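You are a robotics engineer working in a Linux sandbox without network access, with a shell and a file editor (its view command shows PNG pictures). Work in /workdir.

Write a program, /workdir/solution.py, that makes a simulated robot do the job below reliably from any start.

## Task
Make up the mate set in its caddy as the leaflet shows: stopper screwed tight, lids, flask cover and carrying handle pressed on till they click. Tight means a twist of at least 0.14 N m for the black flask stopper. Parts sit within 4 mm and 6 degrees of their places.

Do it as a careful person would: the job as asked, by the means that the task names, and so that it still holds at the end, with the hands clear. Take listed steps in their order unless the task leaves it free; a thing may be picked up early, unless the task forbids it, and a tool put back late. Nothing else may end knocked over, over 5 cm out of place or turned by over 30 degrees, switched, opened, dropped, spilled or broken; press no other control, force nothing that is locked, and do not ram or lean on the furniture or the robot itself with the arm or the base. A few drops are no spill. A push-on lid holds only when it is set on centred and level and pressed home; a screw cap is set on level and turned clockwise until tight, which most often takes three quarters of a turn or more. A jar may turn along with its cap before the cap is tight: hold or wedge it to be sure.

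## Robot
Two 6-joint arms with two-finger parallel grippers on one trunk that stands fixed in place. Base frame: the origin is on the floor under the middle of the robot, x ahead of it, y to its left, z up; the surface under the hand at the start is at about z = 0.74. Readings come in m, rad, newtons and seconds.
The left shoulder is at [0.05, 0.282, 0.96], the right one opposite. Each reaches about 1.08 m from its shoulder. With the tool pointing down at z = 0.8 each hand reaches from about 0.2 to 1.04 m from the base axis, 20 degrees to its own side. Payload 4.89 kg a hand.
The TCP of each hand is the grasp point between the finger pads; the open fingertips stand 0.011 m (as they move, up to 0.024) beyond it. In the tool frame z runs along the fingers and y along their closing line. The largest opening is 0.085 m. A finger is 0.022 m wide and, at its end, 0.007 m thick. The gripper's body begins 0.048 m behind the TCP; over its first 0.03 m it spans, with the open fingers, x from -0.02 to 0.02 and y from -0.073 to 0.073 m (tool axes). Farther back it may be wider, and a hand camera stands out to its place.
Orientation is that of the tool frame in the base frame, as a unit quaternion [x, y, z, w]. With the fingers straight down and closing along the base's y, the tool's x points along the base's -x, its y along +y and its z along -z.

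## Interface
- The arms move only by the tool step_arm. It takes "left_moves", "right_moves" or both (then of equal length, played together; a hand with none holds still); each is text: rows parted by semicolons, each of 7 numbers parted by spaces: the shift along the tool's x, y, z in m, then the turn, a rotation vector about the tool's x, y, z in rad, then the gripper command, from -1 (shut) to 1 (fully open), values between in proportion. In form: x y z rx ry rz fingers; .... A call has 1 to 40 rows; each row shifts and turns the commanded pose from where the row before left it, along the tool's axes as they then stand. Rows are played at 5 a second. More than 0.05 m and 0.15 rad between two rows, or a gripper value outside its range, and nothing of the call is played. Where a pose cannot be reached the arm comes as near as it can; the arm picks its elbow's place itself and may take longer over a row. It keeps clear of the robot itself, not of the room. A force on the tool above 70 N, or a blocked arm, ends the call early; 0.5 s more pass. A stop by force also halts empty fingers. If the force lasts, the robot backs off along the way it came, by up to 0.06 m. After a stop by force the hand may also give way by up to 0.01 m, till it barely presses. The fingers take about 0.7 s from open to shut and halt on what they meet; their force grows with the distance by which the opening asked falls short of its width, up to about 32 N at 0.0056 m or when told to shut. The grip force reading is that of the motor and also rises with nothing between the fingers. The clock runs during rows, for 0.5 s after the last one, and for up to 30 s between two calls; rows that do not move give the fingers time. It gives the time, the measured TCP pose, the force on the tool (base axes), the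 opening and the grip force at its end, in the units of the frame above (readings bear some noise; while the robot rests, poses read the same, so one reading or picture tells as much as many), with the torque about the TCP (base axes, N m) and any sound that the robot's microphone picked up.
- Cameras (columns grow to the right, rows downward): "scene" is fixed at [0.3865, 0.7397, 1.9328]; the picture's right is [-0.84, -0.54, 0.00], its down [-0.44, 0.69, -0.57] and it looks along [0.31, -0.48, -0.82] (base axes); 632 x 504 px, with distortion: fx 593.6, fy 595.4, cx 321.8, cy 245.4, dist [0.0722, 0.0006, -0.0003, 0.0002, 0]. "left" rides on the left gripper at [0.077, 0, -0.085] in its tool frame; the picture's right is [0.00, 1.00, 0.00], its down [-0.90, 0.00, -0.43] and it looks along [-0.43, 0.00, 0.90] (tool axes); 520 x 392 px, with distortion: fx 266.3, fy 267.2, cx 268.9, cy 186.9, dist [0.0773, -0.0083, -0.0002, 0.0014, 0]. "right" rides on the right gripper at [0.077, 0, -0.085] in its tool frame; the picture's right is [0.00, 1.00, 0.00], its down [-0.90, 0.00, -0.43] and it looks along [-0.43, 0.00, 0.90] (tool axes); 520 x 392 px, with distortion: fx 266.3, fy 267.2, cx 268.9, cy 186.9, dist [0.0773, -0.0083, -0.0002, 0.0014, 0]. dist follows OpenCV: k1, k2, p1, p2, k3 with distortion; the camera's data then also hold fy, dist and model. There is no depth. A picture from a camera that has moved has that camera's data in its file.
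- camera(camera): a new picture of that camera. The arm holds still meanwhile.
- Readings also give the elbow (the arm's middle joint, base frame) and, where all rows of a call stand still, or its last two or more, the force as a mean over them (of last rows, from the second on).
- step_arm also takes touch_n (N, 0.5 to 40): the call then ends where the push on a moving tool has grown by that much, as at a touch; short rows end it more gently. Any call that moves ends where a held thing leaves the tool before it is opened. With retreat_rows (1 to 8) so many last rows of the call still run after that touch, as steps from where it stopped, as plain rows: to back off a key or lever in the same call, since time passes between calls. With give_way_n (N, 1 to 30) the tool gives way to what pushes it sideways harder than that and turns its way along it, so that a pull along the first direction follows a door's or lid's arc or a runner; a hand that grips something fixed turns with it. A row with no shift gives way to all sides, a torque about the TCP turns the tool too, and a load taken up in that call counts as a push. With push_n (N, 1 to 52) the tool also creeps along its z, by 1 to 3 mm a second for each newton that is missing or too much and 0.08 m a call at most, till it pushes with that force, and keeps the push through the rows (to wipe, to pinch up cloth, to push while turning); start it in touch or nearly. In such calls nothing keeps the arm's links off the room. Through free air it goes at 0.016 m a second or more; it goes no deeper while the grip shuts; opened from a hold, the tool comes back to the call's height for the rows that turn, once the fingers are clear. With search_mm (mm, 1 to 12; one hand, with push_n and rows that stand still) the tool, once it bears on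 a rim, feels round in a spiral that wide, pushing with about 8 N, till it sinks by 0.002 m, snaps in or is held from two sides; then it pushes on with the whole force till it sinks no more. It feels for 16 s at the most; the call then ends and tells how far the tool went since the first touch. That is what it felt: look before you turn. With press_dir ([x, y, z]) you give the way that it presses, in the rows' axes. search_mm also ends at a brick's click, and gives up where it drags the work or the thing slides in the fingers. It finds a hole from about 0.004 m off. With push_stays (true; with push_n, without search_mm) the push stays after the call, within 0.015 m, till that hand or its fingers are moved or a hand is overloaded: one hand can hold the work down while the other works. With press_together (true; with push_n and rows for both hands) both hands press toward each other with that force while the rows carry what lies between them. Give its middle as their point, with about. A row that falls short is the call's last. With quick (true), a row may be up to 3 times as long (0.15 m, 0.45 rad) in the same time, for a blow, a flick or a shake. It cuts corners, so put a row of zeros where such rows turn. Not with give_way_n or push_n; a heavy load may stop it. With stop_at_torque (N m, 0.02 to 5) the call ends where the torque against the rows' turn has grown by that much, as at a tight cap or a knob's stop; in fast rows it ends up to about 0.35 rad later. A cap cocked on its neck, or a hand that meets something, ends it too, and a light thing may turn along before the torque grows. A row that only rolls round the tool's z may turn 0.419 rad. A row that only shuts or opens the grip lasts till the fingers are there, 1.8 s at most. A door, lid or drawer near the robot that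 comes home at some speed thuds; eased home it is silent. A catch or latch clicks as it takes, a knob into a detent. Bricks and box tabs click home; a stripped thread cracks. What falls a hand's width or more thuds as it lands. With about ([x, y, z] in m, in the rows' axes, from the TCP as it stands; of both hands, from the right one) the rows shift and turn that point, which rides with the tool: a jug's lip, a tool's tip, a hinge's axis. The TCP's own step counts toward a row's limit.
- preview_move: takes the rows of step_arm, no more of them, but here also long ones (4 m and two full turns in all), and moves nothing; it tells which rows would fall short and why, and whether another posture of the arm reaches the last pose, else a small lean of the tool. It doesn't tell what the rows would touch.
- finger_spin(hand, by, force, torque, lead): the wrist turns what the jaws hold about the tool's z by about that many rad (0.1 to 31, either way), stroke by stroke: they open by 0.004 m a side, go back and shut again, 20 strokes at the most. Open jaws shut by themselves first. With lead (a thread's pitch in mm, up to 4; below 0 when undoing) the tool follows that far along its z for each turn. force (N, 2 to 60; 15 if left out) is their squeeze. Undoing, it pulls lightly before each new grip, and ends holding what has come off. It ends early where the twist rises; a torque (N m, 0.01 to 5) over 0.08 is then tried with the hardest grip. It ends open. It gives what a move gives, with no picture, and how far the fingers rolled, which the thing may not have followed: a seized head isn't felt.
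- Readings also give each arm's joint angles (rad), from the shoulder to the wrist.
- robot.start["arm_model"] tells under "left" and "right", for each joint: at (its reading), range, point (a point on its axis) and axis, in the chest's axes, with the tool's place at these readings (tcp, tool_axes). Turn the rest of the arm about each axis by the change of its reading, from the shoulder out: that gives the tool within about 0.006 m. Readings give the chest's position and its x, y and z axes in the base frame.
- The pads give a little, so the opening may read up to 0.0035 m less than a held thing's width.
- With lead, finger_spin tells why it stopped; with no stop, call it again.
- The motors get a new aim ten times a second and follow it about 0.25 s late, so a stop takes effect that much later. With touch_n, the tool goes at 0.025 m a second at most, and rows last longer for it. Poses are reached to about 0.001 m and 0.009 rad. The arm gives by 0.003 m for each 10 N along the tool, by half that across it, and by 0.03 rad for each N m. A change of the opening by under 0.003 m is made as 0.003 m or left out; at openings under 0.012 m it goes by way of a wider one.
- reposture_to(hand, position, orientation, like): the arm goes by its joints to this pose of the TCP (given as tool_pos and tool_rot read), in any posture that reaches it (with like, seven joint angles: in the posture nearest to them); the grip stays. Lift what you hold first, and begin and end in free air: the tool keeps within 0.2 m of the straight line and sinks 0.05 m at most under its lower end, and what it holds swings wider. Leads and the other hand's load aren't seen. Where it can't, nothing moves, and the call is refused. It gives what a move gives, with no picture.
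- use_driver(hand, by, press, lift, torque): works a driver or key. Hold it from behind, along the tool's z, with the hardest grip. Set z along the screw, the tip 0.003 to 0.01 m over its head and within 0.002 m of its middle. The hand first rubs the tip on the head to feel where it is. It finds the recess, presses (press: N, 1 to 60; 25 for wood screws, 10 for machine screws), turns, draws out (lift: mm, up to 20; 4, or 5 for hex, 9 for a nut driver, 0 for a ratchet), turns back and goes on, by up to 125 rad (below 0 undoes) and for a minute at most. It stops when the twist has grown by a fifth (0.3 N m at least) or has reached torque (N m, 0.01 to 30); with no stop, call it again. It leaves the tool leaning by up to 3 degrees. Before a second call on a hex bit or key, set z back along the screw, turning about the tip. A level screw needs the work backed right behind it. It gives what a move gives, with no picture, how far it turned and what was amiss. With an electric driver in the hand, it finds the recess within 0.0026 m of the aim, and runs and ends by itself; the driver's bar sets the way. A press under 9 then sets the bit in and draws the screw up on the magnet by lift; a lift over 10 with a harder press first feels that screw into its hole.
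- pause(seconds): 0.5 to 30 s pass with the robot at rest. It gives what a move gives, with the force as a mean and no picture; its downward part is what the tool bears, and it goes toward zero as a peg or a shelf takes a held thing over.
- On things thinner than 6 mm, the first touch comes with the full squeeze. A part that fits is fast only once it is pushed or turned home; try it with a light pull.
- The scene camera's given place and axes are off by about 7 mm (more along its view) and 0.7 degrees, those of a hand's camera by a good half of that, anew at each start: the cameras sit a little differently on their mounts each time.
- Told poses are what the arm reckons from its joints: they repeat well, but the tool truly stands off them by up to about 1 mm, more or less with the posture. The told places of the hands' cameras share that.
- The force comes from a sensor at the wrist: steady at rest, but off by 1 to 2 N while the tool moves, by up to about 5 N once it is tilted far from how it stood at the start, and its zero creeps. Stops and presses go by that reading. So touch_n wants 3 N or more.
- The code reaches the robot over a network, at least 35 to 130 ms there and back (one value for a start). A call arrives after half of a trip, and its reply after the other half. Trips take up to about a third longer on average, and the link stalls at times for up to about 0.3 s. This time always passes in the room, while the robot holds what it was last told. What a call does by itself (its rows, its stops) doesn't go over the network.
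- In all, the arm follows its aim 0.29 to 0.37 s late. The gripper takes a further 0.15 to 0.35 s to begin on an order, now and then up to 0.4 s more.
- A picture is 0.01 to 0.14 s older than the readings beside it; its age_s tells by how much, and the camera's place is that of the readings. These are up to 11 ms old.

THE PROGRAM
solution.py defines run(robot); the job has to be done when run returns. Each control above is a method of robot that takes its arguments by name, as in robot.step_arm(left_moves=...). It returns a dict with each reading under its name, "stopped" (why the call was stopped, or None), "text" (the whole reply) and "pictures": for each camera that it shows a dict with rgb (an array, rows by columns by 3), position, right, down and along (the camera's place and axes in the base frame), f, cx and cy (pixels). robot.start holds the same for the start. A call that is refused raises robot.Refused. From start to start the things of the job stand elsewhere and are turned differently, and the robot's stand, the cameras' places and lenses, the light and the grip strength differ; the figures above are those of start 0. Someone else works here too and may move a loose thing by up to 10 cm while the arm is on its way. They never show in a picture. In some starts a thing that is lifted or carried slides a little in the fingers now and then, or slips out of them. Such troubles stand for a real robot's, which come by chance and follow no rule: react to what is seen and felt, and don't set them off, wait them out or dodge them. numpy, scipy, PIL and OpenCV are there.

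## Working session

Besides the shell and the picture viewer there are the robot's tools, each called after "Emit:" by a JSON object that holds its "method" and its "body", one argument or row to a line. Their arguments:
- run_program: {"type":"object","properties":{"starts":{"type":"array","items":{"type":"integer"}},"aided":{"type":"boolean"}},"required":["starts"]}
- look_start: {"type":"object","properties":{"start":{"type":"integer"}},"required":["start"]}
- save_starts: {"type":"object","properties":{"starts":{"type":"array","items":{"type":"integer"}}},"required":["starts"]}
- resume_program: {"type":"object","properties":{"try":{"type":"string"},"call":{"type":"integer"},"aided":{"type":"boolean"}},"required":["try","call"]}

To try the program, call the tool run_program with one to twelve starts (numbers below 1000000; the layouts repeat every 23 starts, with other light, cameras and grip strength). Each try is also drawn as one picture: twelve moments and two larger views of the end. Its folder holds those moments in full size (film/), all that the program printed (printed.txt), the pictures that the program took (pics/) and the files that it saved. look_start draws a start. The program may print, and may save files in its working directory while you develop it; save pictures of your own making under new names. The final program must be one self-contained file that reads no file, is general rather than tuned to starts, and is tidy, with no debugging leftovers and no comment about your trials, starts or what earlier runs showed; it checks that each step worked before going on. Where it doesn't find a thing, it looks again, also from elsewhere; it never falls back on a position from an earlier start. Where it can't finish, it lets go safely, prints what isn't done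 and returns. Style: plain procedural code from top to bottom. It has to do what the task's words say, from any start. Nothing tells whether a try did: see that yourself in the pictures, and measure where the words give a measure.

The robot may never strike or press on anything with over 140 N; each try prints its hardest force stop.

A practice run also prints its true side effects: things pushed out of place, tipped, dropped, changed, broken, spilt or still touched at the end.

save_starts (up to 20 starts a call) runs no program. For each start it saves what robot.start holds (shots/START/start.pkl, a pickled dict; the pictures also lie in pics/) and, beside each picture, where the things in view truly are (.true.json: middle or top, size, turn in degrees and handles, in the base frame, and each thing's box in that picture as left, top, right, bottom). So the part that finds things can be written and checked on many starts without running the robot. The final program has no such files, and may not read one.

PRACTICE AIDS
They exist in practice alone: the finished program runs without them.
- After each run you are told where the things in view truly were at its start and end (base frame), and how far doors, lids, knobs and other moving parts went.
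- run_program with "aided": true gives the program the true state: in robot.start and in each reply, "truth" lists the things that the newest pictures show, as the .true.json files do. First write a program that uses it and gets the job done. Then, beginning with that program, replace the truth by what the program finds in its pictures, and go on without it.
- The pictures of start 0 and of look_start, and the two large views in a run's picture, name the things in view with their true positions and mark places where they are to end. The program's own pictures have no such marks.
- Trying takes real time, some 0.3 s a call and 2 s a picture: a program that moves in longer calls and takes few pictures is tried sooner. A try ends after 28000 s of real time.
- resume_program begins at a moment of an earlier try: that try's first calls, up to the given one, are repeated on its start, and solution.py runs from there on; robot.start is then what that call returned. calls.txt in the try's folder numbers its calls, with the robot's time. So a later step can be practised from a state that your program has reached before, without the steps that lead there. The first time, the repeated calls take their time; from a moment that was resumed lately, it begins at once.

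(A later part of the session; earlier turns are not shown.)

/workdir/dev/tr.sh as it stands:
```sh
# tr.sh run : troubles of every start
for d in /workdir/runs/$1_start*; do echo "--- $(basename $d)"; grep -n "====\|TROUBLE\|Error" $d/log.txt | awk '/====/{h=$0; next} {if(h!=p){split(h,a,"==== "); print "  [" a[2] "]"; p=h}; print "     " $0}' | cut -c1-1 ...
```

Emit:
{"method": "run_program", "body": {
  "starts": [23,71,51,75,35,45,44,88],
  "aided": true
}}

```text
start 23: the program ran to its end; ended at 2060 s after 932 calls; force stops 0; side effects: none; picture: runs/022_start23/film.png
truly, at the start (base frame, m): mate caddy middle [0.843, 0.033, 0.768], turned 157.0 degrees; caddy divider middle [0.83, 0.28, 0.784], turned 0.0 degrees; caddy divider middle [0.875, 0.28, 0.784], turned 0.0 degrees; caddy divider middle [0.92, 0.28, 0.784], turned 0.0 degrees; slim blue flask middle [0.855, 0.43, 0.822], turned -90.0 degrees; small wooden mate middle [0.705, 0.307, 0.791], turned -102.0 degrees; steel mate straw middle [0.93, 0.375, 0.826], turned -90.0 degrees; straw brush middle [0.93, 0.435, 0.813], turned -90.0 degrees; green yerba tin middle [1.004, -0.126, 0.783], turned 135.0 degrees; white pourer middle [1.001, -0.292, 0.761], turned 1.0 degrees; red sugar tin middle [0.895, -0.296, 0.789], turned 83.0 degrees; white pourer middle [0.819, -0.299, 0.764], turned -70.0 degrees; black flask stopper middle [0.863, 0.356, 0.765], turned -65.0 degrees; steel flask cover middle [0.675, 0.482, 0.766], turned 125.0 degrees; green tin lid middle [0.664, -0.148, 0.764], turned 5.0 degrees; red tin lid middle [0.68, -0.315, 0.769], turned -91.0 degrees
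truly, at the end (base frame, m): mate caddy middle [0.753, 0.043, 0.768], turned 90.0 degrees; caddy divider middle [0.743, -0.025, 0.781], turned -89.0 degrees; caddy divider middle [0.743, 0.043, 0.781], turned -89.0 degrees; caddy divider middle [0.742, 0.111, 0.781], turned -89.0 degrees; slim blue flask middle [0.746, -0.059, 0.819], turned -125.0 degrees; small wooden mate middle [0.741, 0.145, 0.788], turned 179.0 degrees; steel mate straw middle [0.86, 0.031, 0.746], turned 0.0 degrees; straw brush middle [0.93, 0.435, 0.814], turned -90.0 degrees; green yerba tin middle [0.744, 0.011, 0.786], turned 161.0 degrees; red sugar tin middle [0.742, 0.077, 0.786], turned -133.0 degrees; steel flask cover middle [0.746, -0.059, 0.894], turned 112.0 degrees; green tin lid middle [0.744, 0.011, 0.831], turned -34.0 degrees; red tin lid middle [0.742, 0.077, 0.831], turned 13.0 degrees; carrying handle middle [0.83, -0.37, 0.858], turned 0.0 degrees
Stopped: the straw is not to be seen.
Not done: straw, brush, handle.
t 2060 cpu 125 packed 13 troubles 12

start 71: the program ran to its end; ended at 1321 s after 593 calls; force stops 0; side effects: none; picture: runs/022_start71/film.png
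truly, at the start (base frame, m): mate caddy middle [0.778, 0.126, 0.768], turned -177.0 degrees; caddy divider middle [0.83, 0.33, 0.784], turned 0.0 degrees; caddy divider middle [0.875, 0.33, 0.784], turned 0.0 degrees; caddy divider middle [0.92, 0.33, 0.784], turned 0.0 degrees; slim blue flask middle [0.966, 0.626, 0.767], turned 175.0 degrees; small wooden mate middle [0.702, 0.332, 0.791], turned -41.0 degrees; steel mate straw middle [0.93, 0.425, 0.826], turned -90.0 degrees; straw brush middle [0.93, 0.485, 0.814], turned -90.0 degrees; green yerba tin middle [1.036, -0.203, 0.769], turned 94.0 degrees; white pourer middle [0.791, -0.146, 0.764], turned -89.0 degrees; red sugar tin middle [0.879, -0.239, 0.789], turned -89.0 degrees; white pourer middle [0.791, -0.228, 0.764], turned 135.0 degrees; black flask stopper middle [0.661, 0.493, 0.754], turned 21.0 degrees; steel flask cover middle [0.825, 0.52, 0.771], turned 24.0 degrees; green tin lid middle [0.671, -0.137, 0.769], turned 140.0 degrees; red tin lid middle [0.68, -0.226, 0.769], turned -166.0 degrees
truly, at the end (base frame, m): mate caddy middle [0.7, 0.069, 0.768], turned -90.0 degrees; caddy divider middle [0.71, 0.137, 0.781], turned -90.0 degrees; caddy divider middle [0.711, 0.07, 0.781], turned -90.0 degrees; caddy divider middle [0.712, 0.002, 0.781], turned -90.0 degrees; slim blue flask middle [0.712, 0.168, 0.819], turned -104.0 degrees; small wooden mate middle [0.713, -0.033, 0.788], turned -129.0 degrees; steel mate straw middle [0.662, 0.136, 0.821], turned -75.0 degrees; straw brush middle [0.662, 0.001, 0.808], turned -103.0 degrees; green yerba tin middle [0.712, 0.104, 0.786], turned 88.0 degrees; red sugar tin middle [0.714, 0.036, 0.786], turned 8.0 degrees; steel flask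 cover middle [0.712, 0.168, 0.894], turned 41.0 degrees; green tin lid middle [0.712, 0.104, 0.831], turned -97.0 degrees; red tin lid middle [0.714, 0.036, 0.831], turned 179.0 degrees; carrying handle middle [0.711, 0.069, 0.864], turned 90.0 degrees
The set is made up.
t 1321 cpu 103 packed 16 troubles 1

start 51: the program ran to its end; ended at 1490 s after 790 calls; force stops 0; side effects: none; picture: runs/022_start51/film.png
truly, at the start (base frame, m): mate caddy middle [0.778, 0.148, 0.768], turned 91.0 degrees; caddy divider middle [0.83, 0.38, 0.784], turned 0.0 degrees; caddy divider middle [0.875, 0.38, 0.784], turned 0.0 degrees; caddy divider middle [0.92, 0.38, 0.784], turned 0.0 degrees; slim blue flask middle [0.878, 0.557, 0.822], turned 86.0 degrees; small wooden mate middle [0.746, 0.41, 0.791], turned 151.0 degrees; steel mate straw middle [0.93, 0.475, 0.826], turned -90.0 degrees; straw brush middle [0.93, 0.535, 0.813], turned -90.0 degrees; green yerba tin middle [1.003, 0.009, 0.778], turned -87.0 degrees; white pourer middle [0.883, -0.029, 0.758], turned -34.0 degrees; red sugar tin middle [0.923, -0.119, 0.789], turned 101.0 degrees; white pourer middle [1.012, -0.161, 0.755], turned -77.0 degrees; black flask stopper middle [0.829, 0.451, 0.765], turned -86.0 degrees; steel flask cover middle [0.731, 0.548, 0.771], turned 92.0 degrees; green tin lid middle [0.677, -0.09, 0.769], turned 8.0 degrees; red tin lid middle [0.74, -0.19, 0.769], turned 180.0 degrees
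truly, at the end (base frame, m): mate caddy middle [0.692, 0.119, 0.768], turned 90.0 degrees; caddy divider middle [0.683, 0.051, 0.781], turned -90.0 degrees; caddy divider middle [0.682, 0.119, 0.781], turned -90.0 degrees; caddy divider middle [0.681, 0.187, 0.781], turned -90.0 degrees; slim blue flask middle [0.685, 0.019, 0.819], turned 50.0 degrees; small wooden mate middle [0.682, 0.219, 0.788], turned 52.0 degrees; steel mate straw middle [0.807, 0.054, 0.815], turned -119.0 degrees; straw brush middle [0.93, 0.535, 0.814], turned -90.0 degrees; green yerba tin middle [0.682, 0.085, 0.786], turned 42.0 degrees; red sugar tin middle [0.682, 0.154, 0.786], turned -38.0 degrees; steel flask cover middle [0.685, 0.019, 0.894], turned 57.0 degrees; green tin lid middle [0.682, 0.085, 0.831], turned -19.0 degrees; red tin lid middle [0.682, 0.154, 0.831], turned -123.0 degrees; carrying handle middle [0.912, 0.221, 0.752], turned -2.0 degrees
Stopped: the straw does not go in.
Not done: straw, brush, handle.
t 1490 cpu 85 packed 13 troubles 7

start 75: the program ran to its end; ended at 1736 s after 755 calls; force stops 0; side effects: none; picture: runs/022_start75/film.png
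truly, at the start (base frame, m): mate caddy middle [0.774, -0.161, 0.768], turned 9.0 degrees; caddy divider middle [0.829, 0.187, 0.784], turned -1.0 degrees; caddy divider middle [0.874, 0.186, 0.784], turned -1.0 degrees; caddy divider middle [0.919, 0.185, 0.784], turned -1.0 degrees; slim blue flask middle [0.785, 0.365, 0.822], turned 168.0 degrees; small wooden mate middle [0.736, 0.168, 0.791], turned 49.0 degrees; steel mate straw middle [0.931, 0.28, 0.826], turned -91.0 degrees; straw brush middle [0.932, 0.34, 0.813], turned -91.0 degrees; green yerba tin middle [1.02, -0.339, 0.783], turned -86.0 degrees; white pourer middle [0.863, -0.303, 0.764], turned 93.0 degrees; red sugar tin middle [0.997, -0.175, 0.778], turned 152.0 degrees; white pourer middle [0.825, -0.39, 0.764], turned -90.0 degrees; black flask stopper middle [0.915, 0.435, 0.754], turned 77.0 degrees; steel flask cover middle [0.673, 0.34, 0.769], turned -166.0 degrees; green tin lid middle [0.695, -0.299, 0.769], turned -92.0 degrees; red tin lid middle [0.695, -0.39, 0.769], turned -101.0 degrees
truly, at the end (base frame, m): mate caddy middle [0.753, -0.04, 0.768], turned 73.0 degrees; caddy divider middle [0.723, -0.102, 0.781], turned -107.0 degrees; caddy divider middle [0.744, -0.037, 0.781], turned -107.0 degrees; caddy divider middle [0.763, 0.028, 0.781], turned -107.0 degrees; slim blue flask middle [0.715, -0.137, 0.819], turned 123.0 degrees; small wooden mate middle [0.773, 0.059, 0.788], turned -39.0 degrees; steel mate straw middle [0.772, -0.117, 0.821], turned -34.0 degrees; straw brush middle [0.81, 0.013, 0.808], turned -101.0 degrees; green yerba tin middle [0.734, -0.07, 0.786], turned -164.0 degrees; red sugar tin middle [0.754, -0.005, 0.786], turned 11.0 degrees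; steel flask cover middle [0.715, -0.137, 0.894], turned 161.0 degrees; green tin lid middle [0.734, -0.07, 0.831], turned 161.0 degrees; red tin lid middle [0.754, -0.005, 0.831], turned -29.0 degrees; carrying handle middle [0.743, -0.037, 0.864], turned 73.0 degrees
The set is made up.
t 1736 cpu 119 packed 16 troubles 4

start 35: the program ran to its end; ended at 1330 s after 589 calls; force stops 0; side effects: none; picture: runs/022_start35/film.png
truly, at the start (base frame, m): mate caddy middle [0.84, 0.091, 0.768], turned -146.0 degrees; caddy divider middle [0.855, 0.334, 0.784], turned 1.0 degrees; caddy divider middle [0.9, 0.335, 0.784], turned 1.0 degrees; caddy divider middle [0.945, 0.336, 0.784], turned 1.0 degrees; slim blue flask middle [0.879, 0.516, 0.822], turned -22.0 degrees; small wooden mate middle [0.746, 0.357, 0.791], turned -49.0 degrees; steel mate straw middle [0.952, 0.432, 0.826], turned -89.0 degrees; straw brush middle [0.951, 0.492, 0.813], turned -89.0 degrees; green yerba tin middle [0.922, -0.123, 0.789], turned 51.0 degrees; white pourer middle [0.756, -0.107, 0.764], turned -61.0 degrees; red sugar tin middle [0.982, -0.254, 0.789], turned 119.0 degrees; white pourer middle [0.825, -0.24, 0.764], turned -90.0 degrees; black flask stopper middle [0.674, 0.518, 0.758], turned -55.0 degrees; steel flask cover middle [0.789, 0.495, 0.771], turned -155.0 degrees; green tin lid middle [0.655, -0.117, 0.765], turned -49.0 degrees; red tin lid middle [0.661, -0.241, 0.767], turned 112.0 degrees
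truly, at the end (base frame, m): mate caddy middle [0.722, 0.081, 0.768], turned 99.0 degrees; caddy divider middle [0.723, 0.013, 0.781], turned -81.0 degrees; caddy divider middle [0.712, 0.08, 0.781], turned -81.0 degrees; caddy divider middle [0.701, 0.147, 0.781], turned -81.0 degrees; slim blue flask middle [0.728, -0.024, 0.819], turned -65.0 degrees; small wooden mate middle [0.696, 0.179, 0.788], turned -120.0 degrees; steel mate straw middle [0.772, 0.021, 0.821], turned 149.0 degrees; straw brush middle [0.749, 0.155, 0.808], turned 137.0 degrees; green yerba tin middle [0.719, 0.044, 0.787], turned -68.0 degrees; red sugar tin middle [0.707, 0.113, 0.786], turned 68.0 degrees; steel flask cover middle [0.728, -0.024, 0.894], turned 169.0 degrees; green tin lid middle [0.719, 0.046, 0.831], turned -85.0 degrees; red tin lid middle [0.707, 0.113, 0.831], turned 16.0 degrees; carrying handle middle [0.711, 0.08, 0.864], turned 99.0 degrees
The set is made up.
t 1330 cpu 85 packed 16 troubles 2

start 45: the program ran to its end; ended at 1341 s after 617 calls; force stops 0; side effects: none; picture: runs/022_start45/film.png
truly, at the start (base frame, m): mate caddy middle [0.751, 0.135, 0.768], turned -93.0 degrees; caddy divider middle [0.833, 0.378, 0.784], turned 1.0 degrees; caddy divider middle [0.878, 0.379, 0.784], turned 1.0 degrees; caddy divider middle [0.923, 0.379, 0.784], turned 1.0 degrees; slim blue flask middle [0.72, 0.666, 0.767], turned -175.0 degrees; small wooden mate middle [0.721, 0.397, 0.791], turned 90.0 degrees; steel mate straw middle [0.932, 0.474, 0.826], turned -89.0 degrees; straw brush middle [0.931, 0.534, 0.814], turned -89.0 degrees; green yerba tin middle [0.91, -0.095, 0.789], turned -90.0 degrees; white pourer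 middle [0.777, -0.222, 0.764], turned 93.0 degrees; red sugar tin middle [0.986, -0.128, 0.789], turned 85.0 degrees; white pourer middle [0.995, -0.05, 0.759], turned -101.0 degrees; black flask stopper middle [0.873, 0.616, 0.76], turned 179.0 degrees; steel flask cover middle [0.688, 0.568, 0.768], turned 109.0 degrees; green tin lid middle [0.689, -0.099, 0.769], turned 73.0 degrees; red tin lid middle [0.661, -0.207, 0.767], turned 97.0 degrees
truly, at the end (base frame, m): mate caddy middle [0.693, 0.123, 0.768], turned 90.0 degrees; caddy divider middle [0.683, 0.055, 0.781], turned -90.0 degrees; caddy divider middle [0.683, 0.123, 0.781], turned -90.0 degrees; caddy divider middle [0.683, 0.191, 0.781], turned -89.0 degrees; slim blue flask middle [0.685, 0.021, 0.819], turned -167.0 degrees; small wooden mate middle [0.682, 0.223, 0.788], turned 8.0 degrees; steel mate straw middle [0.765, 0.081, 0.781], turned 149.0 degrees; straw brush middle [0.732, 0.191, 0.808], turned -96.0 degrees; green yerba tin middle [0.683, 0.09, 0.786], turned -164.0 degrees; red sugar tin middle [0.684, 0.157, 0.786], turned 124.0 degrees; steel flask cover middle [0.685, 0.021, 0.894], turned 120.0 degrees; green tin lid middle [0.683, 0.09, 0.831], turned 45.0 degrees; red tin lid middle [0.684, 0.157, 0.831], turned 81.0 degrees; carrying handle middle [0.683, 0.123, 0.864], turned 90.0 degrees
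The set is made up.
t 1340 cpu 76 packed 16 troubles 1

start 44: the program ran to its end; ended at 1191 s after 566 calls; force stops 0; side effects: none; picture: runs/022_start44/film.png
truly, at the start (base frame, m): mate caddy middle [0.82, 0.075, 0.768], turned 35.0 degrees; caddy divider middle [0.83, 0.28, 0.784], turned 0.0 degrees; caddy divider middle [0.875, 0.28, 0.784], turned 0.0 degrees; caddy divider middle [0.92, 0.28, 0.784], turned 0.0 degrees; slim blue flask middle [0.821, 0.568, 0.767], turned -178.0 degrees; small wooden mate middle [0.745, 0.277, 0.791], turned -90.0 degrees; steel mate straw middle [0.93, 0.375, 0.826], turned -90.0 degrees; straw brush middle [0.93, 0.435, 0.814], turned -90.0 degrees; green yerba tin middle [0.91, -0.195, 0.789], turned -90.0 degrees; white pourer middle [0.816, -0.137, 0.76], turned 64.0 degrees; red sugar tin middle [1.012, -0.208, 0.784], turned -76.0 degrees; white pourer middle [0.918, -0.288, 0.764], turned -166.0 degrees; black flask stopper middle [0.643, 0.412, 0.76], turned 86.0 degrees; steel flask cover middle [0.934, 0.499, 0.767], turned 1.0 degrees; green tin lid middle [0.681, -0.145, 0.765], turned 136.0 degrees; red tin lid middle [0.723, -0.278, 0.769], turned 153.0 degrees
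truly, at the end (base frame, m): mate caddy middle [0.753, 0.054, 0.768], turned 99.0 degrees; caddy divider middle [0.753, -0.015, 0.781], turned -81.0 degrees; caddy divider middle [0.743, 0.052, 0.781], turned -81.0 degrees; caddy divider middle [0.733, 0.12, 0.781], turned -81.0 degrees; slim blue flask middle [0.759, -0.047, 0.819], turned 1.0 degrees; small wooden mate middle [0.728, 0.153, 0.788], turned -159.0 degrees; steel mate straw middle [0.803, -0.007, 0.821], turned -71.0 degrees; straw brush middle [0.782, 0.127, 0.808], turned -77.0 degrees; green yerba tin middle [0.749, 0.021, 0.787], turned 0.0 degrees; red sugar tin middle [0.74, 0.087, 0.786], turned 51.0 degrees; steel flask cover middle [0.759, -0.047, 0.894], turned 48.0 degrees; green tin lid middle [0.749, 0.019, 0.831], turned 97.0 degrees; red tin lid middle [0.74, 0.087, 0.831], turned -123.0 degrees; carrying handle middle [0.743, 0.052, 0.864], turned 99.0 degrees
The set is made up.
t 1191 cpu 81 packed 16 troubles 1

start 88: the program ran to its end; ended at 1261 s after 654 calls; force stops 0; side effects: none; picture: runs/022_start88/film.png
truly, at the start (base frame, m): mate caddy middle [0.846, 0.021, 0.768], turned -170.0 degrees; caddy divider middle [0.832, 0.174, 0.784], turned 2.0 degrees; caddy divider middle [0.877, 0.176, 0.784], turned 2.0 degrees; caddy divider middle [0.922, 0.177, 0.784], turned 2.0 degrees; slim blue flask middle [0.815, 0.341, 0.822], turned -40.0 degrees; small wooden mate middle [0.729, 0.166, 0.791], turned 173.0 degrees; steel mate straw middle [0.929, 0.273, 0.826], turned -88.0 degrees; straw brush middle [0.927, 0.333, 0.813], turned -88.0 degrees; green yerba tin middle [0.861, -0.305, 0.789], turned 175.0 degrees; white pourer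 middle [1.002, -0.379, 0.761], turned 70.0 degrees; red sugar tin middle [0.832, -0.414, 0.789], turned -93.0 degrees; white pourer middle [1.001, -0.275, 0.761], turned -107.0 degrees; black flask stopper middle [0.651, 0.252, 0.754], turned -74.0 degrees; steel flask cover middle [0.726, 0.336, 0.771], turned -76.0 degrees; green tin lid middle [0.709, -0.253, 0.769], turned 18.0 degrees; red tin lid middle [0.738, -0.356, 0.769], turned -38.0 degrees
truly, at the end (base frame, m): mate caddy middle [0.723, -0.045, 0.768], turned -107.0 degrees; caddy divider middle [0.754, 0.017, 0.781], turned -107.0 degrees; caddy divider middle [0.734, -0.048, 0.781], turned -107.0 degrees; caddy divider middle [0.714, -0.114, 0.781], turned -107.0 degrees; slim blue flask middle [0.762, 0.047, 0.819], turned -56.0 degrees; small wooden mate middle [0.703, -0.148, 0.788], turned 72.0 degrees; steel mate straw middle [0.704, 0.031, 0.821], turned -75.0 degrees; straw brush middle [0.665, -0.099, 0.808], turned -109.0 degrees; green yerba tin middle [0.745, -0.014, 0.786], turned -115.0 degrees; red sugar tin middle [0.725, -0.081, 0.786], turned 50.0 degrees; steel flask cover middle [0.762, 0.047, 0.894], turned -92.0 degrees; green tin lid middle [0.745, -0.014, 0.831], turned -31.0 degrees; red tin lid middle [0.725, -0.081, 0.831], turned 3.0 degrees; carrying handle middle [0.733, -0.049, 0.864], turned 73.0 degrees
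The set is made up.
t 1261 cpu 67 packed 16 troubles 2
```

```bash
cd /workdir; ls runs | tail -12; bash dev/tr.sh 022 14
```

```text
019_start80
019_start89
020_start23
021_start23
022_start23
022_start35
022_start44
022_start45
022_start51
022_start71
022_start75
022_start88
--- 022_start23
  [caddy call 28 t 73]
     43:TROUBLE the fingers did not get hold of the caddy
  [green tin call 168 t 410]
     273:TROUBLE the green tin does not go in
  [green tin call 230 t 525]
     354:TROUBLE the green tin does not go in
  [stopper call 382 t 834]
     572:TROUBLE the stopper does not sit in its place
  [red lid call 534 t 1185]
     725:TROUBLE the red lid slipped out of the fingers
  [straw call 682 t 1516]
     951:TROUBLE the straw does not go in
  [straw call 737 t 1611]
     1032:TROUBLE the straw does not go in
--- 022_start35
  [stopper call 210 t 489]
     296:TROUBLE the stopper does not sit in its place
  [pourer 1 call 305 t 737]
     427:TROUBLE the pourer 1 does not go in
--- 022_start44
  [straw call 419 t 903]
     553:TROUBLE the straw does not go in
--- 022_start45
  [stopper call 201 t 443]
     327:TROUBLE the stopper does not sit in its place
--- 022_start51
  [straw call 420 t 896]
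     557:TROUBLE the straw does not go in
  [straw call 474 t 984]
     638:TROUBLE the straw does not go in
  [straw call 520 t 1058]
     735:TROUBLE the straw does not go in
  [straw call 582 t 1153]
     814:TROUBLE the straw does not go in
  [straw call 628 t 1234]
     913:TROUBLE the straw does not go in
  [straw call 690 t 1336]
     994:TROUBLE the straw does not go in
  [straw call 736 t 1409]
     1091:TROUBLE the straw does not go in
--- 022_start71
  [divider 1 call 45 t 131]
     66:TROUBLE the handle slipped out of the fingers
--- 022_start75
  [stopper call 209 t 460]
     305:TROUBLE the fingers did not get hold of the stopper
  [stopper call 274 t 623]
     371:TROUBLE the fingers did not get hold of the stopper
  [stopper call 319 t 729]
     444:TROUBLE the stopper slipped out of the fingers
  [pourer 1 call 486 t 1159]
     613:TROUBLE the pourer 1 slipped out of the fingers
--- 022_start88
  [pourer 1 call 267 t 562]
     386:TROUBLE the pourer 1 does not go in
  [pourer 2 call 367 t 742]
     530:TROUBLE the pourer 2 does not go in
```

```bash
cd /workdir/dev; wc -l p*.py; cat p9_job.py
```

```text
   87 p1_geom.py
  133 p2_shape.py
   85 p3_parts.py
  256 p4_arm.py
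  249 p5_see.py
  232 p6_find.py
  241 p7_track.py
  218 p8_plan.py
  419 p9_job.py
   15 pic.py
 1935 total


# ---------------------------------------------------------------- handling

PECKS = [(0, 0), (0, 1), (0, -1), (1.3, 0), (-1.3, 0), (1.4, 1.8), (-1.4, -1.8), (1.4, -1.8), (-1.4, 1.8), (0, 3), (0, -3)]


def let_go(robot, hand, opening):
    """Opens the fingers and draws them back."""
    arm = arms[hand]
    if arm['held']:
        world[arm['held']], arm['held'] = arm['at'] @ arm['hold'], None
    set_fingers(robot, hand, opening)
    glide(robot, hand, arm['at'] @ pose(-Z * STANDOFF), 0.02)


def close_on(robot, hand, name, tool, width, opening):
    """Comes to a grip (a tool pose in the thing's axes), looking on the way, and shuts the fingers there."""
    arm = arms[hand]
    set_fingers(robot, hand, opening)
    travel(robot, hand, world[name] @ tool @ pose(-Z * STANDOFF))
    views = [look(robot, hand)]
    expect(name, views)
    glide(robot, hand, world[name] @ tool @ pose(-Z * (STANDOFF - 0.01)))
    if not glide(robot, hand, world[name] @ tool, touch_n=6) and confirm(name, views + [look(robot, hand)]):
        set_fingers(robot, hand, 0)
        log('width', arm['width'] * 1000, width * 1000)  # DEV
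        if abs(arm['width'] - width) < 0.004:
            return
    let_go(robot, hand, opening)
    raise Trouble('the fingers did not get hold of the %s' % name)


def take(robot, plan):
    """Grips a thing as planned and lifts it."""
    hand, name = plan['hand'], plan['name']
    arm = arms[hand]
    dev_plan(plan)  # DEV
    park(robot, other(hand))
    failed_grips.append((name, plan['grip']))
    close_on(robot, hand, name, plan['take'], plan['width'], plan['opening'])
    off = difference(world.pop(name) @ plan['take'], arm['at'])
    log('grip off', off * 1000)  # DEV
    arm.update(held=name, hold=inverse(plan['grip'] @ nudge(off * [1, 0, 1, 0, 1, 0])), span=plan['width'])
    glide(robot, hand, pose(Z * LIFT) @ arm['at'], 0.02)
    confirm_load(hand, [look(robot, hand)])
    failed_grips.pop()


def stance_at(hand, goal):
    """The twin of the goal at which the held thing is best left, and the opening with which to leave it; or None."""
    arm = arms[hand]
    _, room, tool, opening = best_stance(hand, arm['held'], goal, inverse(arm['hold']), arm['span'])
    return (tool @ arm['hold'], opening) if room > -0.001 else None


def above(hand, seat):
    """How high the held thing stands over its seat."""
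    return (arms[hand]['at'] @ arms[hand]['hold'])[2, 3] - seat[2, 3]


def review_load(robot, hand):
    """Looks whether the held thing has moved in the fingers; a doubtful look changes nothing."""
    with contextlib.suppress(Trouble):
        confirm_load(hand, [look(robot, hand)])


def put_aside(robot, hand, goals=()):
    """Sets the held thing down on the table: at one of the goals, at another resting place, or else just as it hangs."""
    arm, name = arms[hand], arms[hand]['held']
    park(robot, other(hand))
    now = arm['at'] @ arm['hold']
    for goal in [*goals, *resting_poses(name, now), *free_poses(name, pose(axes=now[:3, :3]), now[:3, 3], 6)]:
        goal, opening = stance_at(hand, goal) or (None, None)
        if opening and route(hand, pose(Z * 0.03) @ goal @ inverse(arm['hold'])):
            break
    else:
        raise Trouble('there is no place to set the %s down' % name)
    travel(robot, hand, pose(Z * 0.03) @ goal @ inverse(arm['hold']))
    review_load(robot, hand)
    glide(robot, hand, pose(Z * 0.025) @ goal @ inverse(arm['hold']))
    glide(robot, hand, pose(-Z * 0.008) @ goal @ inverse(arm['hold']), 0.003, touch_n=5)
    log('down', above(hand, goal) * 1000)  # DEV
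    let_go(robot, hand, opening)
    world[name] = pose(-Z * headroom(name, goal).min()) @ goal
    if not confirm(name, [look(robot, hand)]):
        inspect(robot, name)


def vantage(hand, hover, seat, host):
    """A tool pose near hover from which the camera sees most of the host round the seat, past the load."""
    shifts = [compass(a) * out + Z * up for up in (0, 0.03, 0.07) for out in (0.035, 0.06) for a in circle(8)]
    tools = np.array([pose(shift) @ hover for shift in shifts if seat[0, 3] + shift[0] > table_edge() + 0.045])
    gaps, merits = clearance(hand, tools, arms[hand]['width'], load_of(hand)), []
    for T, gap in zip(tools, gaps):
        view = taken_from(arms[hand]['view'], T)
        points = edge_marks(view, MODELS[host], world[host], {**world, **view['loads']})[0]
        near = np.exp(-0.5 * (np.linalg.norm(points - seat[:3, 3], axis=1) / 0.06) ** 2)
        merits.append((near / np.linalg.norm(points - camera_of(view)[:3, 3], axis=1)).sum() * np.clip(gap / 0.012, -1, 1))
    return tools[np.argmax(merits)]


def press(robot, hand, force, rows=5):
    down = (arms[hand]['at'][:3, :3].T @ -Z).tolist()
    play(robot, hand, [np.zeros(6)] * rows, push_n=force, press_dir=down)


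def feel_in(robot, hand, seat):
    """Lowers the held part onto its seat and pecks round where it meets a rim; raises it again if it does not go in."""
    arm, name = arms[hand], arms[hand]['held']
    entry, caught = np.array(STEPS[name][2:4]) * MM
    height = entry + 0.003
    for x, y in PECKS:
        aim = seat @ pose([x * MM, y * MM, 0]) @ inverse(arm['hold'])
        glide(robot, hand, pose(Z * (height + 0.003)) @ aim)
        glide(robot, hand, pose(-Z * 0.005) @ aim, 0.003, touch_n=5)
        if above(hand, seat) > caught and x == y == 0:
            review_load(robot, hand)
        height = above(hand, seat)
        log('touch', (x, y), height * 1000, difference(seat, arm['at'] @ arm['hold']) * 1000)  # DEV
        if height < caught:
            return
    glide(robot, hand, pose(Z * (entry + 0.02 - height)) @ arm['at'], 0.02)
    raise Trouble('the %s does not go in' % name)


def line_up(robot, hand, seat):
    """Carries the held part over its seat, looks at both, and returns the seat as it truly stands.

    A hand that lies level cannot see the foot of its load; then the other hand looks.
    """
    arm, name = arms[hand], arms[hand]['held']
    host, entry = STEPS[name][0], STEPS[name][2] * MM
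    local, hover = inverse(world[host]) @ seat, pose(Z * (entry + 0.02)) @ seat @ inverse(arm['hold'])
    level = angle(hover[:3, 2], -Z) > 1.2
    park(robot, other(hand))
    travel(robot, hand, hover if level else vantage(hand, hover, seat, host))
    views = look_round(robot, other(hand), name, arm['at'] @ arm['hold']) if level else [look(robot, hand)]
    confirm_load(hand, views)
    if host != 'caddy':
        confirm('caddy', views)
    expect(host, views)
    seat = world[host] @ local
    park(robot, other(hand))
    travel(robot, hand, pose(Z * (entry + 0.02)) @ seat @ inverse(arm['hold']))
    if not level:
        glide(robot, hand, pose(Z * (entry + 0.012)) @ seat @ inverse(arm['hold']))
        confirm_load(hand, [look(robot, hand)])
    dev_truth_host(host)  # DEV
    return seat


def insert(robot, hand):
    """Feels the held part in, presses it home, lets go and looks again. A lid sets what is under it in its cell's middle."""
    arm, name = arms[hand], arms[hand]['held']
    host, at, _, _, _, forces = STEPS[name]
    seat, opening = stance_at(hand, seat_of(name)) or (None, None)
    if seat is None:
        raise Trouble('the %s cannot be put in as it is held' % name)
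    seat = line_up(robot, hand, seat)
    arm['clicked'] = False
    feel_in(robot, hand, seat)
    for force in forces:
        if not arm['clicked']:
            press(robot, hand, force)
            log('pressed', force, above(hand, seat) * 1000)  # DEV
    home = arm['clicked'] if name in CLICKING else name in SNUG and abs(above(hand, seat)) < 0.0022
    if home and name in CLICKING and host != 'caddy':
        shift = pose((seat_of(host) - arm['at'] @ arm['hold'])[:3, 3] * [1, 1, 0])
        log('true up', shift[:2, 3] * 1000)  # DEV
        glide(robot, hand, pose(Z * 0.001) @ shift @ arm['at'], 0.002)
        move_in_mind(host, pose((seat_of(host) - world[host])[:3, 3]) @ world[host])
        seat = seat_of(name)
    let_go(robot, hand, opening)
    world[name], packed[name] = seat, (host, pose(np.array(at) * MM))
    check_seated(name, look(robot, hand))
    if home:
        done.add(name)


def press_from_above(robot, name):
    """Presses a part with the tips of the shut fingers; tells whether it clicked, and how high over its seat it stands."""
    top = facing(Z * (MODELS[name]['hull'][:, 2].max() + 0.012 + fingertip(0)), 0)
    stances = {hand: best_stance(hand, name, levelled(name, world[name]), top, 0) for hand in HANDS}
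    hand = max(HANDS, key=lambda hand: stances[hand][0])
    arm, (_, room, tool, _) = arms[hand], stances[hand]
    if room < 0.002:
        raise Trouble('there is no way to press on the %s' % name)
    park(robot, other(hand))
    set_fingers(robot, hand, 0)
    travel(robot, hand, pose(Z * 0.03) @ tool)
    arm['clicked'] = False
    glide(robot, hand, pose(-Z * 0.02) @ tool, 0.005, touch_n=5)
    press(robot, hand, 32, 10)
    height = arm['at'][2, 3] - tool[2, 3] + 0.012
    log('pressed from above', height * 1000)  # DEV
    glide(robot, hand, pose(Z * STANDOFF) @ arm['at'], 0.02)
    set_fingers(robot, hand, WIDEST)
    check_seated(name, look(robot, hand))
    return arm['clicked'], height


def turn_stopper(robot, hand, top, span):
    """Turns the stopper in strokes of that span from the pose top, till it is snug, and then on in small steps."""
    arm, snug = arms[hand], False
    for _ in range(int(20 / span) + 3):
        set_fingers(robot, hand, 0)
        if abs(arm['width'] - 0.04) > 0.004:
            raise Trouble('the fingers did not get hold of the stopper')
        if snug:
            for _ in range(12):
                play(robot, hand, [np.r_[0, 0, 0, 0, 0, 0.07]] + [np.zeros(6)] * 2)
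                log('twist', arm['twist'] * 100)  # DEV
                if arm['twist'] > 2.5 * TIGHT:
                    break
            if arm['twist'] > 1.5 * TIGHT:
                return
        rolls = [] if snug else [np.r_[0, 0, 0, 0, 0, span / 30]] * 30
        snug = bool(rolls and play(robot, hand, rolls, push_n=5, stop_at_torque=TIGHT)['stopped']) or arm['twist'] > TIGHT
        set_fingers(robot, hand, 0.056)
        play(robot, hand, steps_along(sweep(hand, arm['at'], top, 0.047)))
    raise Trouble('the stopper does not get tight')


def screw_tight(robot):
    """One hand holds the flask while the other screws the stopper in."""
    helper, tool, stroke = plan_screwing()
    worker, flask = other(helper), world['flask']
    log('screw', helper, tool[:3, 3] * 1000, tool[:3, 2] * 100, len(stroke))  # DEV
    park(robot, worker)
    close_on(robot, helper, 'flask', inverse(flask) @ tool, 0.0552, 0.075)
    world['flask'] = flask
    try:
        set_fingers(robot, worker, 0.056)
        travel(robot, worker, stroke[0] @ pose(-Z * STANDOFF))
        view = look(robot, worker)
        expect('flask', [view])
        check_seated('stopper', view)
        dev_truth_host('flask')  # DEV
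        top = pose((world['flask'] - flask)[:3, 3] * [1, 1, 0]) @ stroke[0]
        glide(robot, worker, top @ pose(-Z * 0.03))
        if glide(robot, worker, top, touch_n=6):
            raise Trouble('the fingers met something at the stopper')
        turn_stopper(robot, worker, top, (len(stroke) - 1) * np.pi / 12)
        packed['stopper'] = ('flask', pose(Z * 0.129))
        world['stopper'] = world['flask'] @ packed['stopper'][1]
    finally:
        let_go(robot, worker, 0.056)
        look(robot, worker)  # DEV
        dev_twist()  # DEV
        park(robot, worker)
        let_go(robot, helper, 0.075)


# ---------------------------------------------------------------- the job

TIGHT = 0.14
CLICKING = ('red lid', 'green lid', 'cover', 'handle')
SNUG = (*DIVIDERS, *POURERS)
STEPS = {   # part: what it goes on and where; heights over that at which it enters and is surely in (mm); steepest grip; pushes
    'divider 1': ('caddy', (-68, 0, 8), 38, 30, 30, [14]),
    'divider 2': ('caddy', (0, 0, 8), 38, 30, 30, [14]),
    'divider 3': ('caddy', (68, 0, 8), 38, 30, 30, [14]),
    'green tin': ('caddy', (-34, 0, 8), 66, 6, 60, [6]),
    'red tin': ('caddy', (34, 0, 8), 66, 6, 60, [6]),
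    'mate': ('caddy', (102, 0, 8), 66, 6, 60, [6]),
    'flask': ('caddy', (-102, 0, 8), 66, 6, 60, [6]),
    'stopper': ('flask', (0, 0, 134.5), 8, 3, 30, []),
    'pourer 1': ('green tin', (0, 0, 69), 7, 4, 20, [18]),
    'pourer 2': ('red tin', (0, 0, 69), 7, 4, 20, [18]),
    'red lid': ('red tin', (0, 0, 64.5), 31, 6, 20, [12, 18, 24]),
    'green lid': ('green tin', (0, 0, 64.5), 31, 6, 20, [12, 18, 24]),
    'cover': ('flask', (0, 0, 126), 31, 6, 20, [12, 18, 24]),
    'straw': ('caddy', (-68, -50, 6), 50, 40, 40, [5]),
    'brush': ('caddy', (68, -50, 6), 50, 40, 40, [5]),
    'handle': ('caddy', (0, 0, 18), 28, 20, 20, [12, 18, 24])}


def holder(name):
    return next((hand for hand in HANDS if arms[hand]['held'] == name), None)


def seat_of(name):
    return world[STEPS[name][0]] @ pose(np.array(STEPS[name][1]) * MM)


def seated(name):
    """Whether a part rests at its seat, as far as can be seen."""
    if name not in world:
        return False
    shift = apply(world[name], MODELS[name]['centre']) - apply(seat_of(name), MODELS[name]['centre'])
    return np.hypot(*shift[:2]) < (0.009 if name in ('straw', 'brush') else 0.005) and abs(shift[2]) < 0.008 and angle(world[name][:3, 2], Z) < 0.2


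def check_seated(name, view):
    confirm('caddy', [view])
    if not confirm(name, [view]) or not seated(name):
        del packed[name]
        raise Trouble('the %s does not sit in its place' % name)


def undone():
    return [name for name in ('caddy', *STEPS) if name not in done]


def fetch(robot, name, mishaps):
    """Takes a part so that it can be put in; first changes its attitude or clears a neighbour away if need be."""
    for _ in range(6):
        world[name] = levelled(name, world[name])
        if name not in RACKS and (mishaps or name == 'stopper') or angle(world[name][:3, 2], Z) > (0.1 if name in RACKS else 0.001):
            inspect(robot, name)
        plan = plan_fetch(name) or plan_clearing(name, plan_fetch)
        if not plan:
            break
        take(robot, plan)
        if 'direct' in plan:
            return
        put_aside(robot, plan['hand'], [plan['goal']])
    raise Trouble('there is no way to grip the %s' % name)


def make_room(robot):
    """While the caddy is still empty, brings in what would be out of reach behind it later."""
    for name in boxed_in():
        plan = plan_aside(name) or plan_clearing(name, plan_aside)
        if plan:
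            take(robot, plan)
            put_aside(robot, plan['hand'], [plan['goal']])


def place_caddy(robot, mishaps):
    """Sets the caddy where both hands can work on it."""
    if not holder('caddy'):
        fetch(robot, 'caddy', mishaps)
    put_aside(robot, holder('caddy'))


def pack(robot, name, mishaps):
    """Puts one part in its place and makes it fast. One that will not go home is set on anew."""
    if holder(name) and (mishaps % 2 == 0 or not stance_at(holder(name), seat_of(name))):
        put_aside(robot, holder(name))
    if not packed and not holder(name):
        make_room(robot)
    if not seated(name) or name in packed and name != 'stopper' and mishaps in (2, 4):
        packed.pop(name, None)
        if not holder(name):
            fetch(robot, name, mishaps)
        insert(robot, holder(name))
    packed.setdefault(name, (STEPS[name][0], pose(np.array(STEPS[name][1]) * MM)))
    if name == 'stopper':
        screw_tight(robot)
    elif name in CLICKING + SNUG and name not in done:
        clicked, height = press_from_above(robot, name)
        if not clicked and (name in CLICKING or height > 0.003):
            raise Trouble('the %s does not go home' % name)
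    dev_truth(name)  # DEV


def recover(robot, number):
    """After a mishap: feels whether the loads are still there, and looks at the whole table again."""
    for hand in HANDS:
        name, arms[hand]['held'] = arms[hand]['held'], None
        if name:
            set_fingers(robot, hand, 0)
            arms[hand]['held'] = name if arms[hand]['width'] > 0.003 else None
        glide(robot, hand, raised(hand, arms[hand]['at'], min(arms[hand]['at'][2, 3] + 0.05, 1.1)), 0.02)
    look_again(robot, number)


def work(robot):
    """Takes the steps in their order. After a mishap it looks round and tries again; at the end it looks round once more."""
    mishaps, shaken, checked = collections.Counter(), False, False
    while True:
        name = (undone() + ['set'])[0]
        if name == 'set' and checked:
            return
        try:
            if shaken or name == 'set':
                recover(robot, mishaps[name] // 2 + (name in missing() and mishaps[name] == 0))
                shaken, checked = False, name == 'set'
                continue
            dev_checkpoint(name)  # DEV
            for hand in HANDS:
                if arms[hand]['held'] not in (None, name):
                    put_aside(robot, hand)
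            if name in missing():
                raise Trouble('the %s is not to be seen' % name)
            if name == 'caddy':
                place_caddy(robot, mishaps[name])
            else:
                pack(robot, name, mishaps[name])
            done.add(name)
        except (Trouble, robot.Refused) as trouble:
            log('TROUBLE', trouble)  # DEV
            mishaps[name], shaken = mishaps[name] + 1, True
            if mishaps[name] > 6:
                raise Trouble(trouble)


def run(robot):
    for hand, side in zip(HANDS, BOTH):
        arms[hand] = dict(side=side, base=np.array(robot.start['chest position']) + [0.06, 0.42 * side, 0], grip=1.0,
                          offset=np.zeros(3), held=None, hold=None, clicked=False, camera=CAMERA, white=np.full(3, 160.0))
    note_readings(robot.start, HANDS)
    learn_room(robot)
    finish(robot)


def finish(robot):
    try:
        work(robot)
    except Trouble as trouble:
        print('Stopped: %s.' % trouble)
    for hand in HANDS:
        with contextlib.suppress(Trouble, robot.Refused):
            if arms[hand]['held']:
                put_aside(robot, hand)
            park(robot, hand)
    print('Not done: %s.' % ', '.join(undone()) if undone() else 'The set is made up.')
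```

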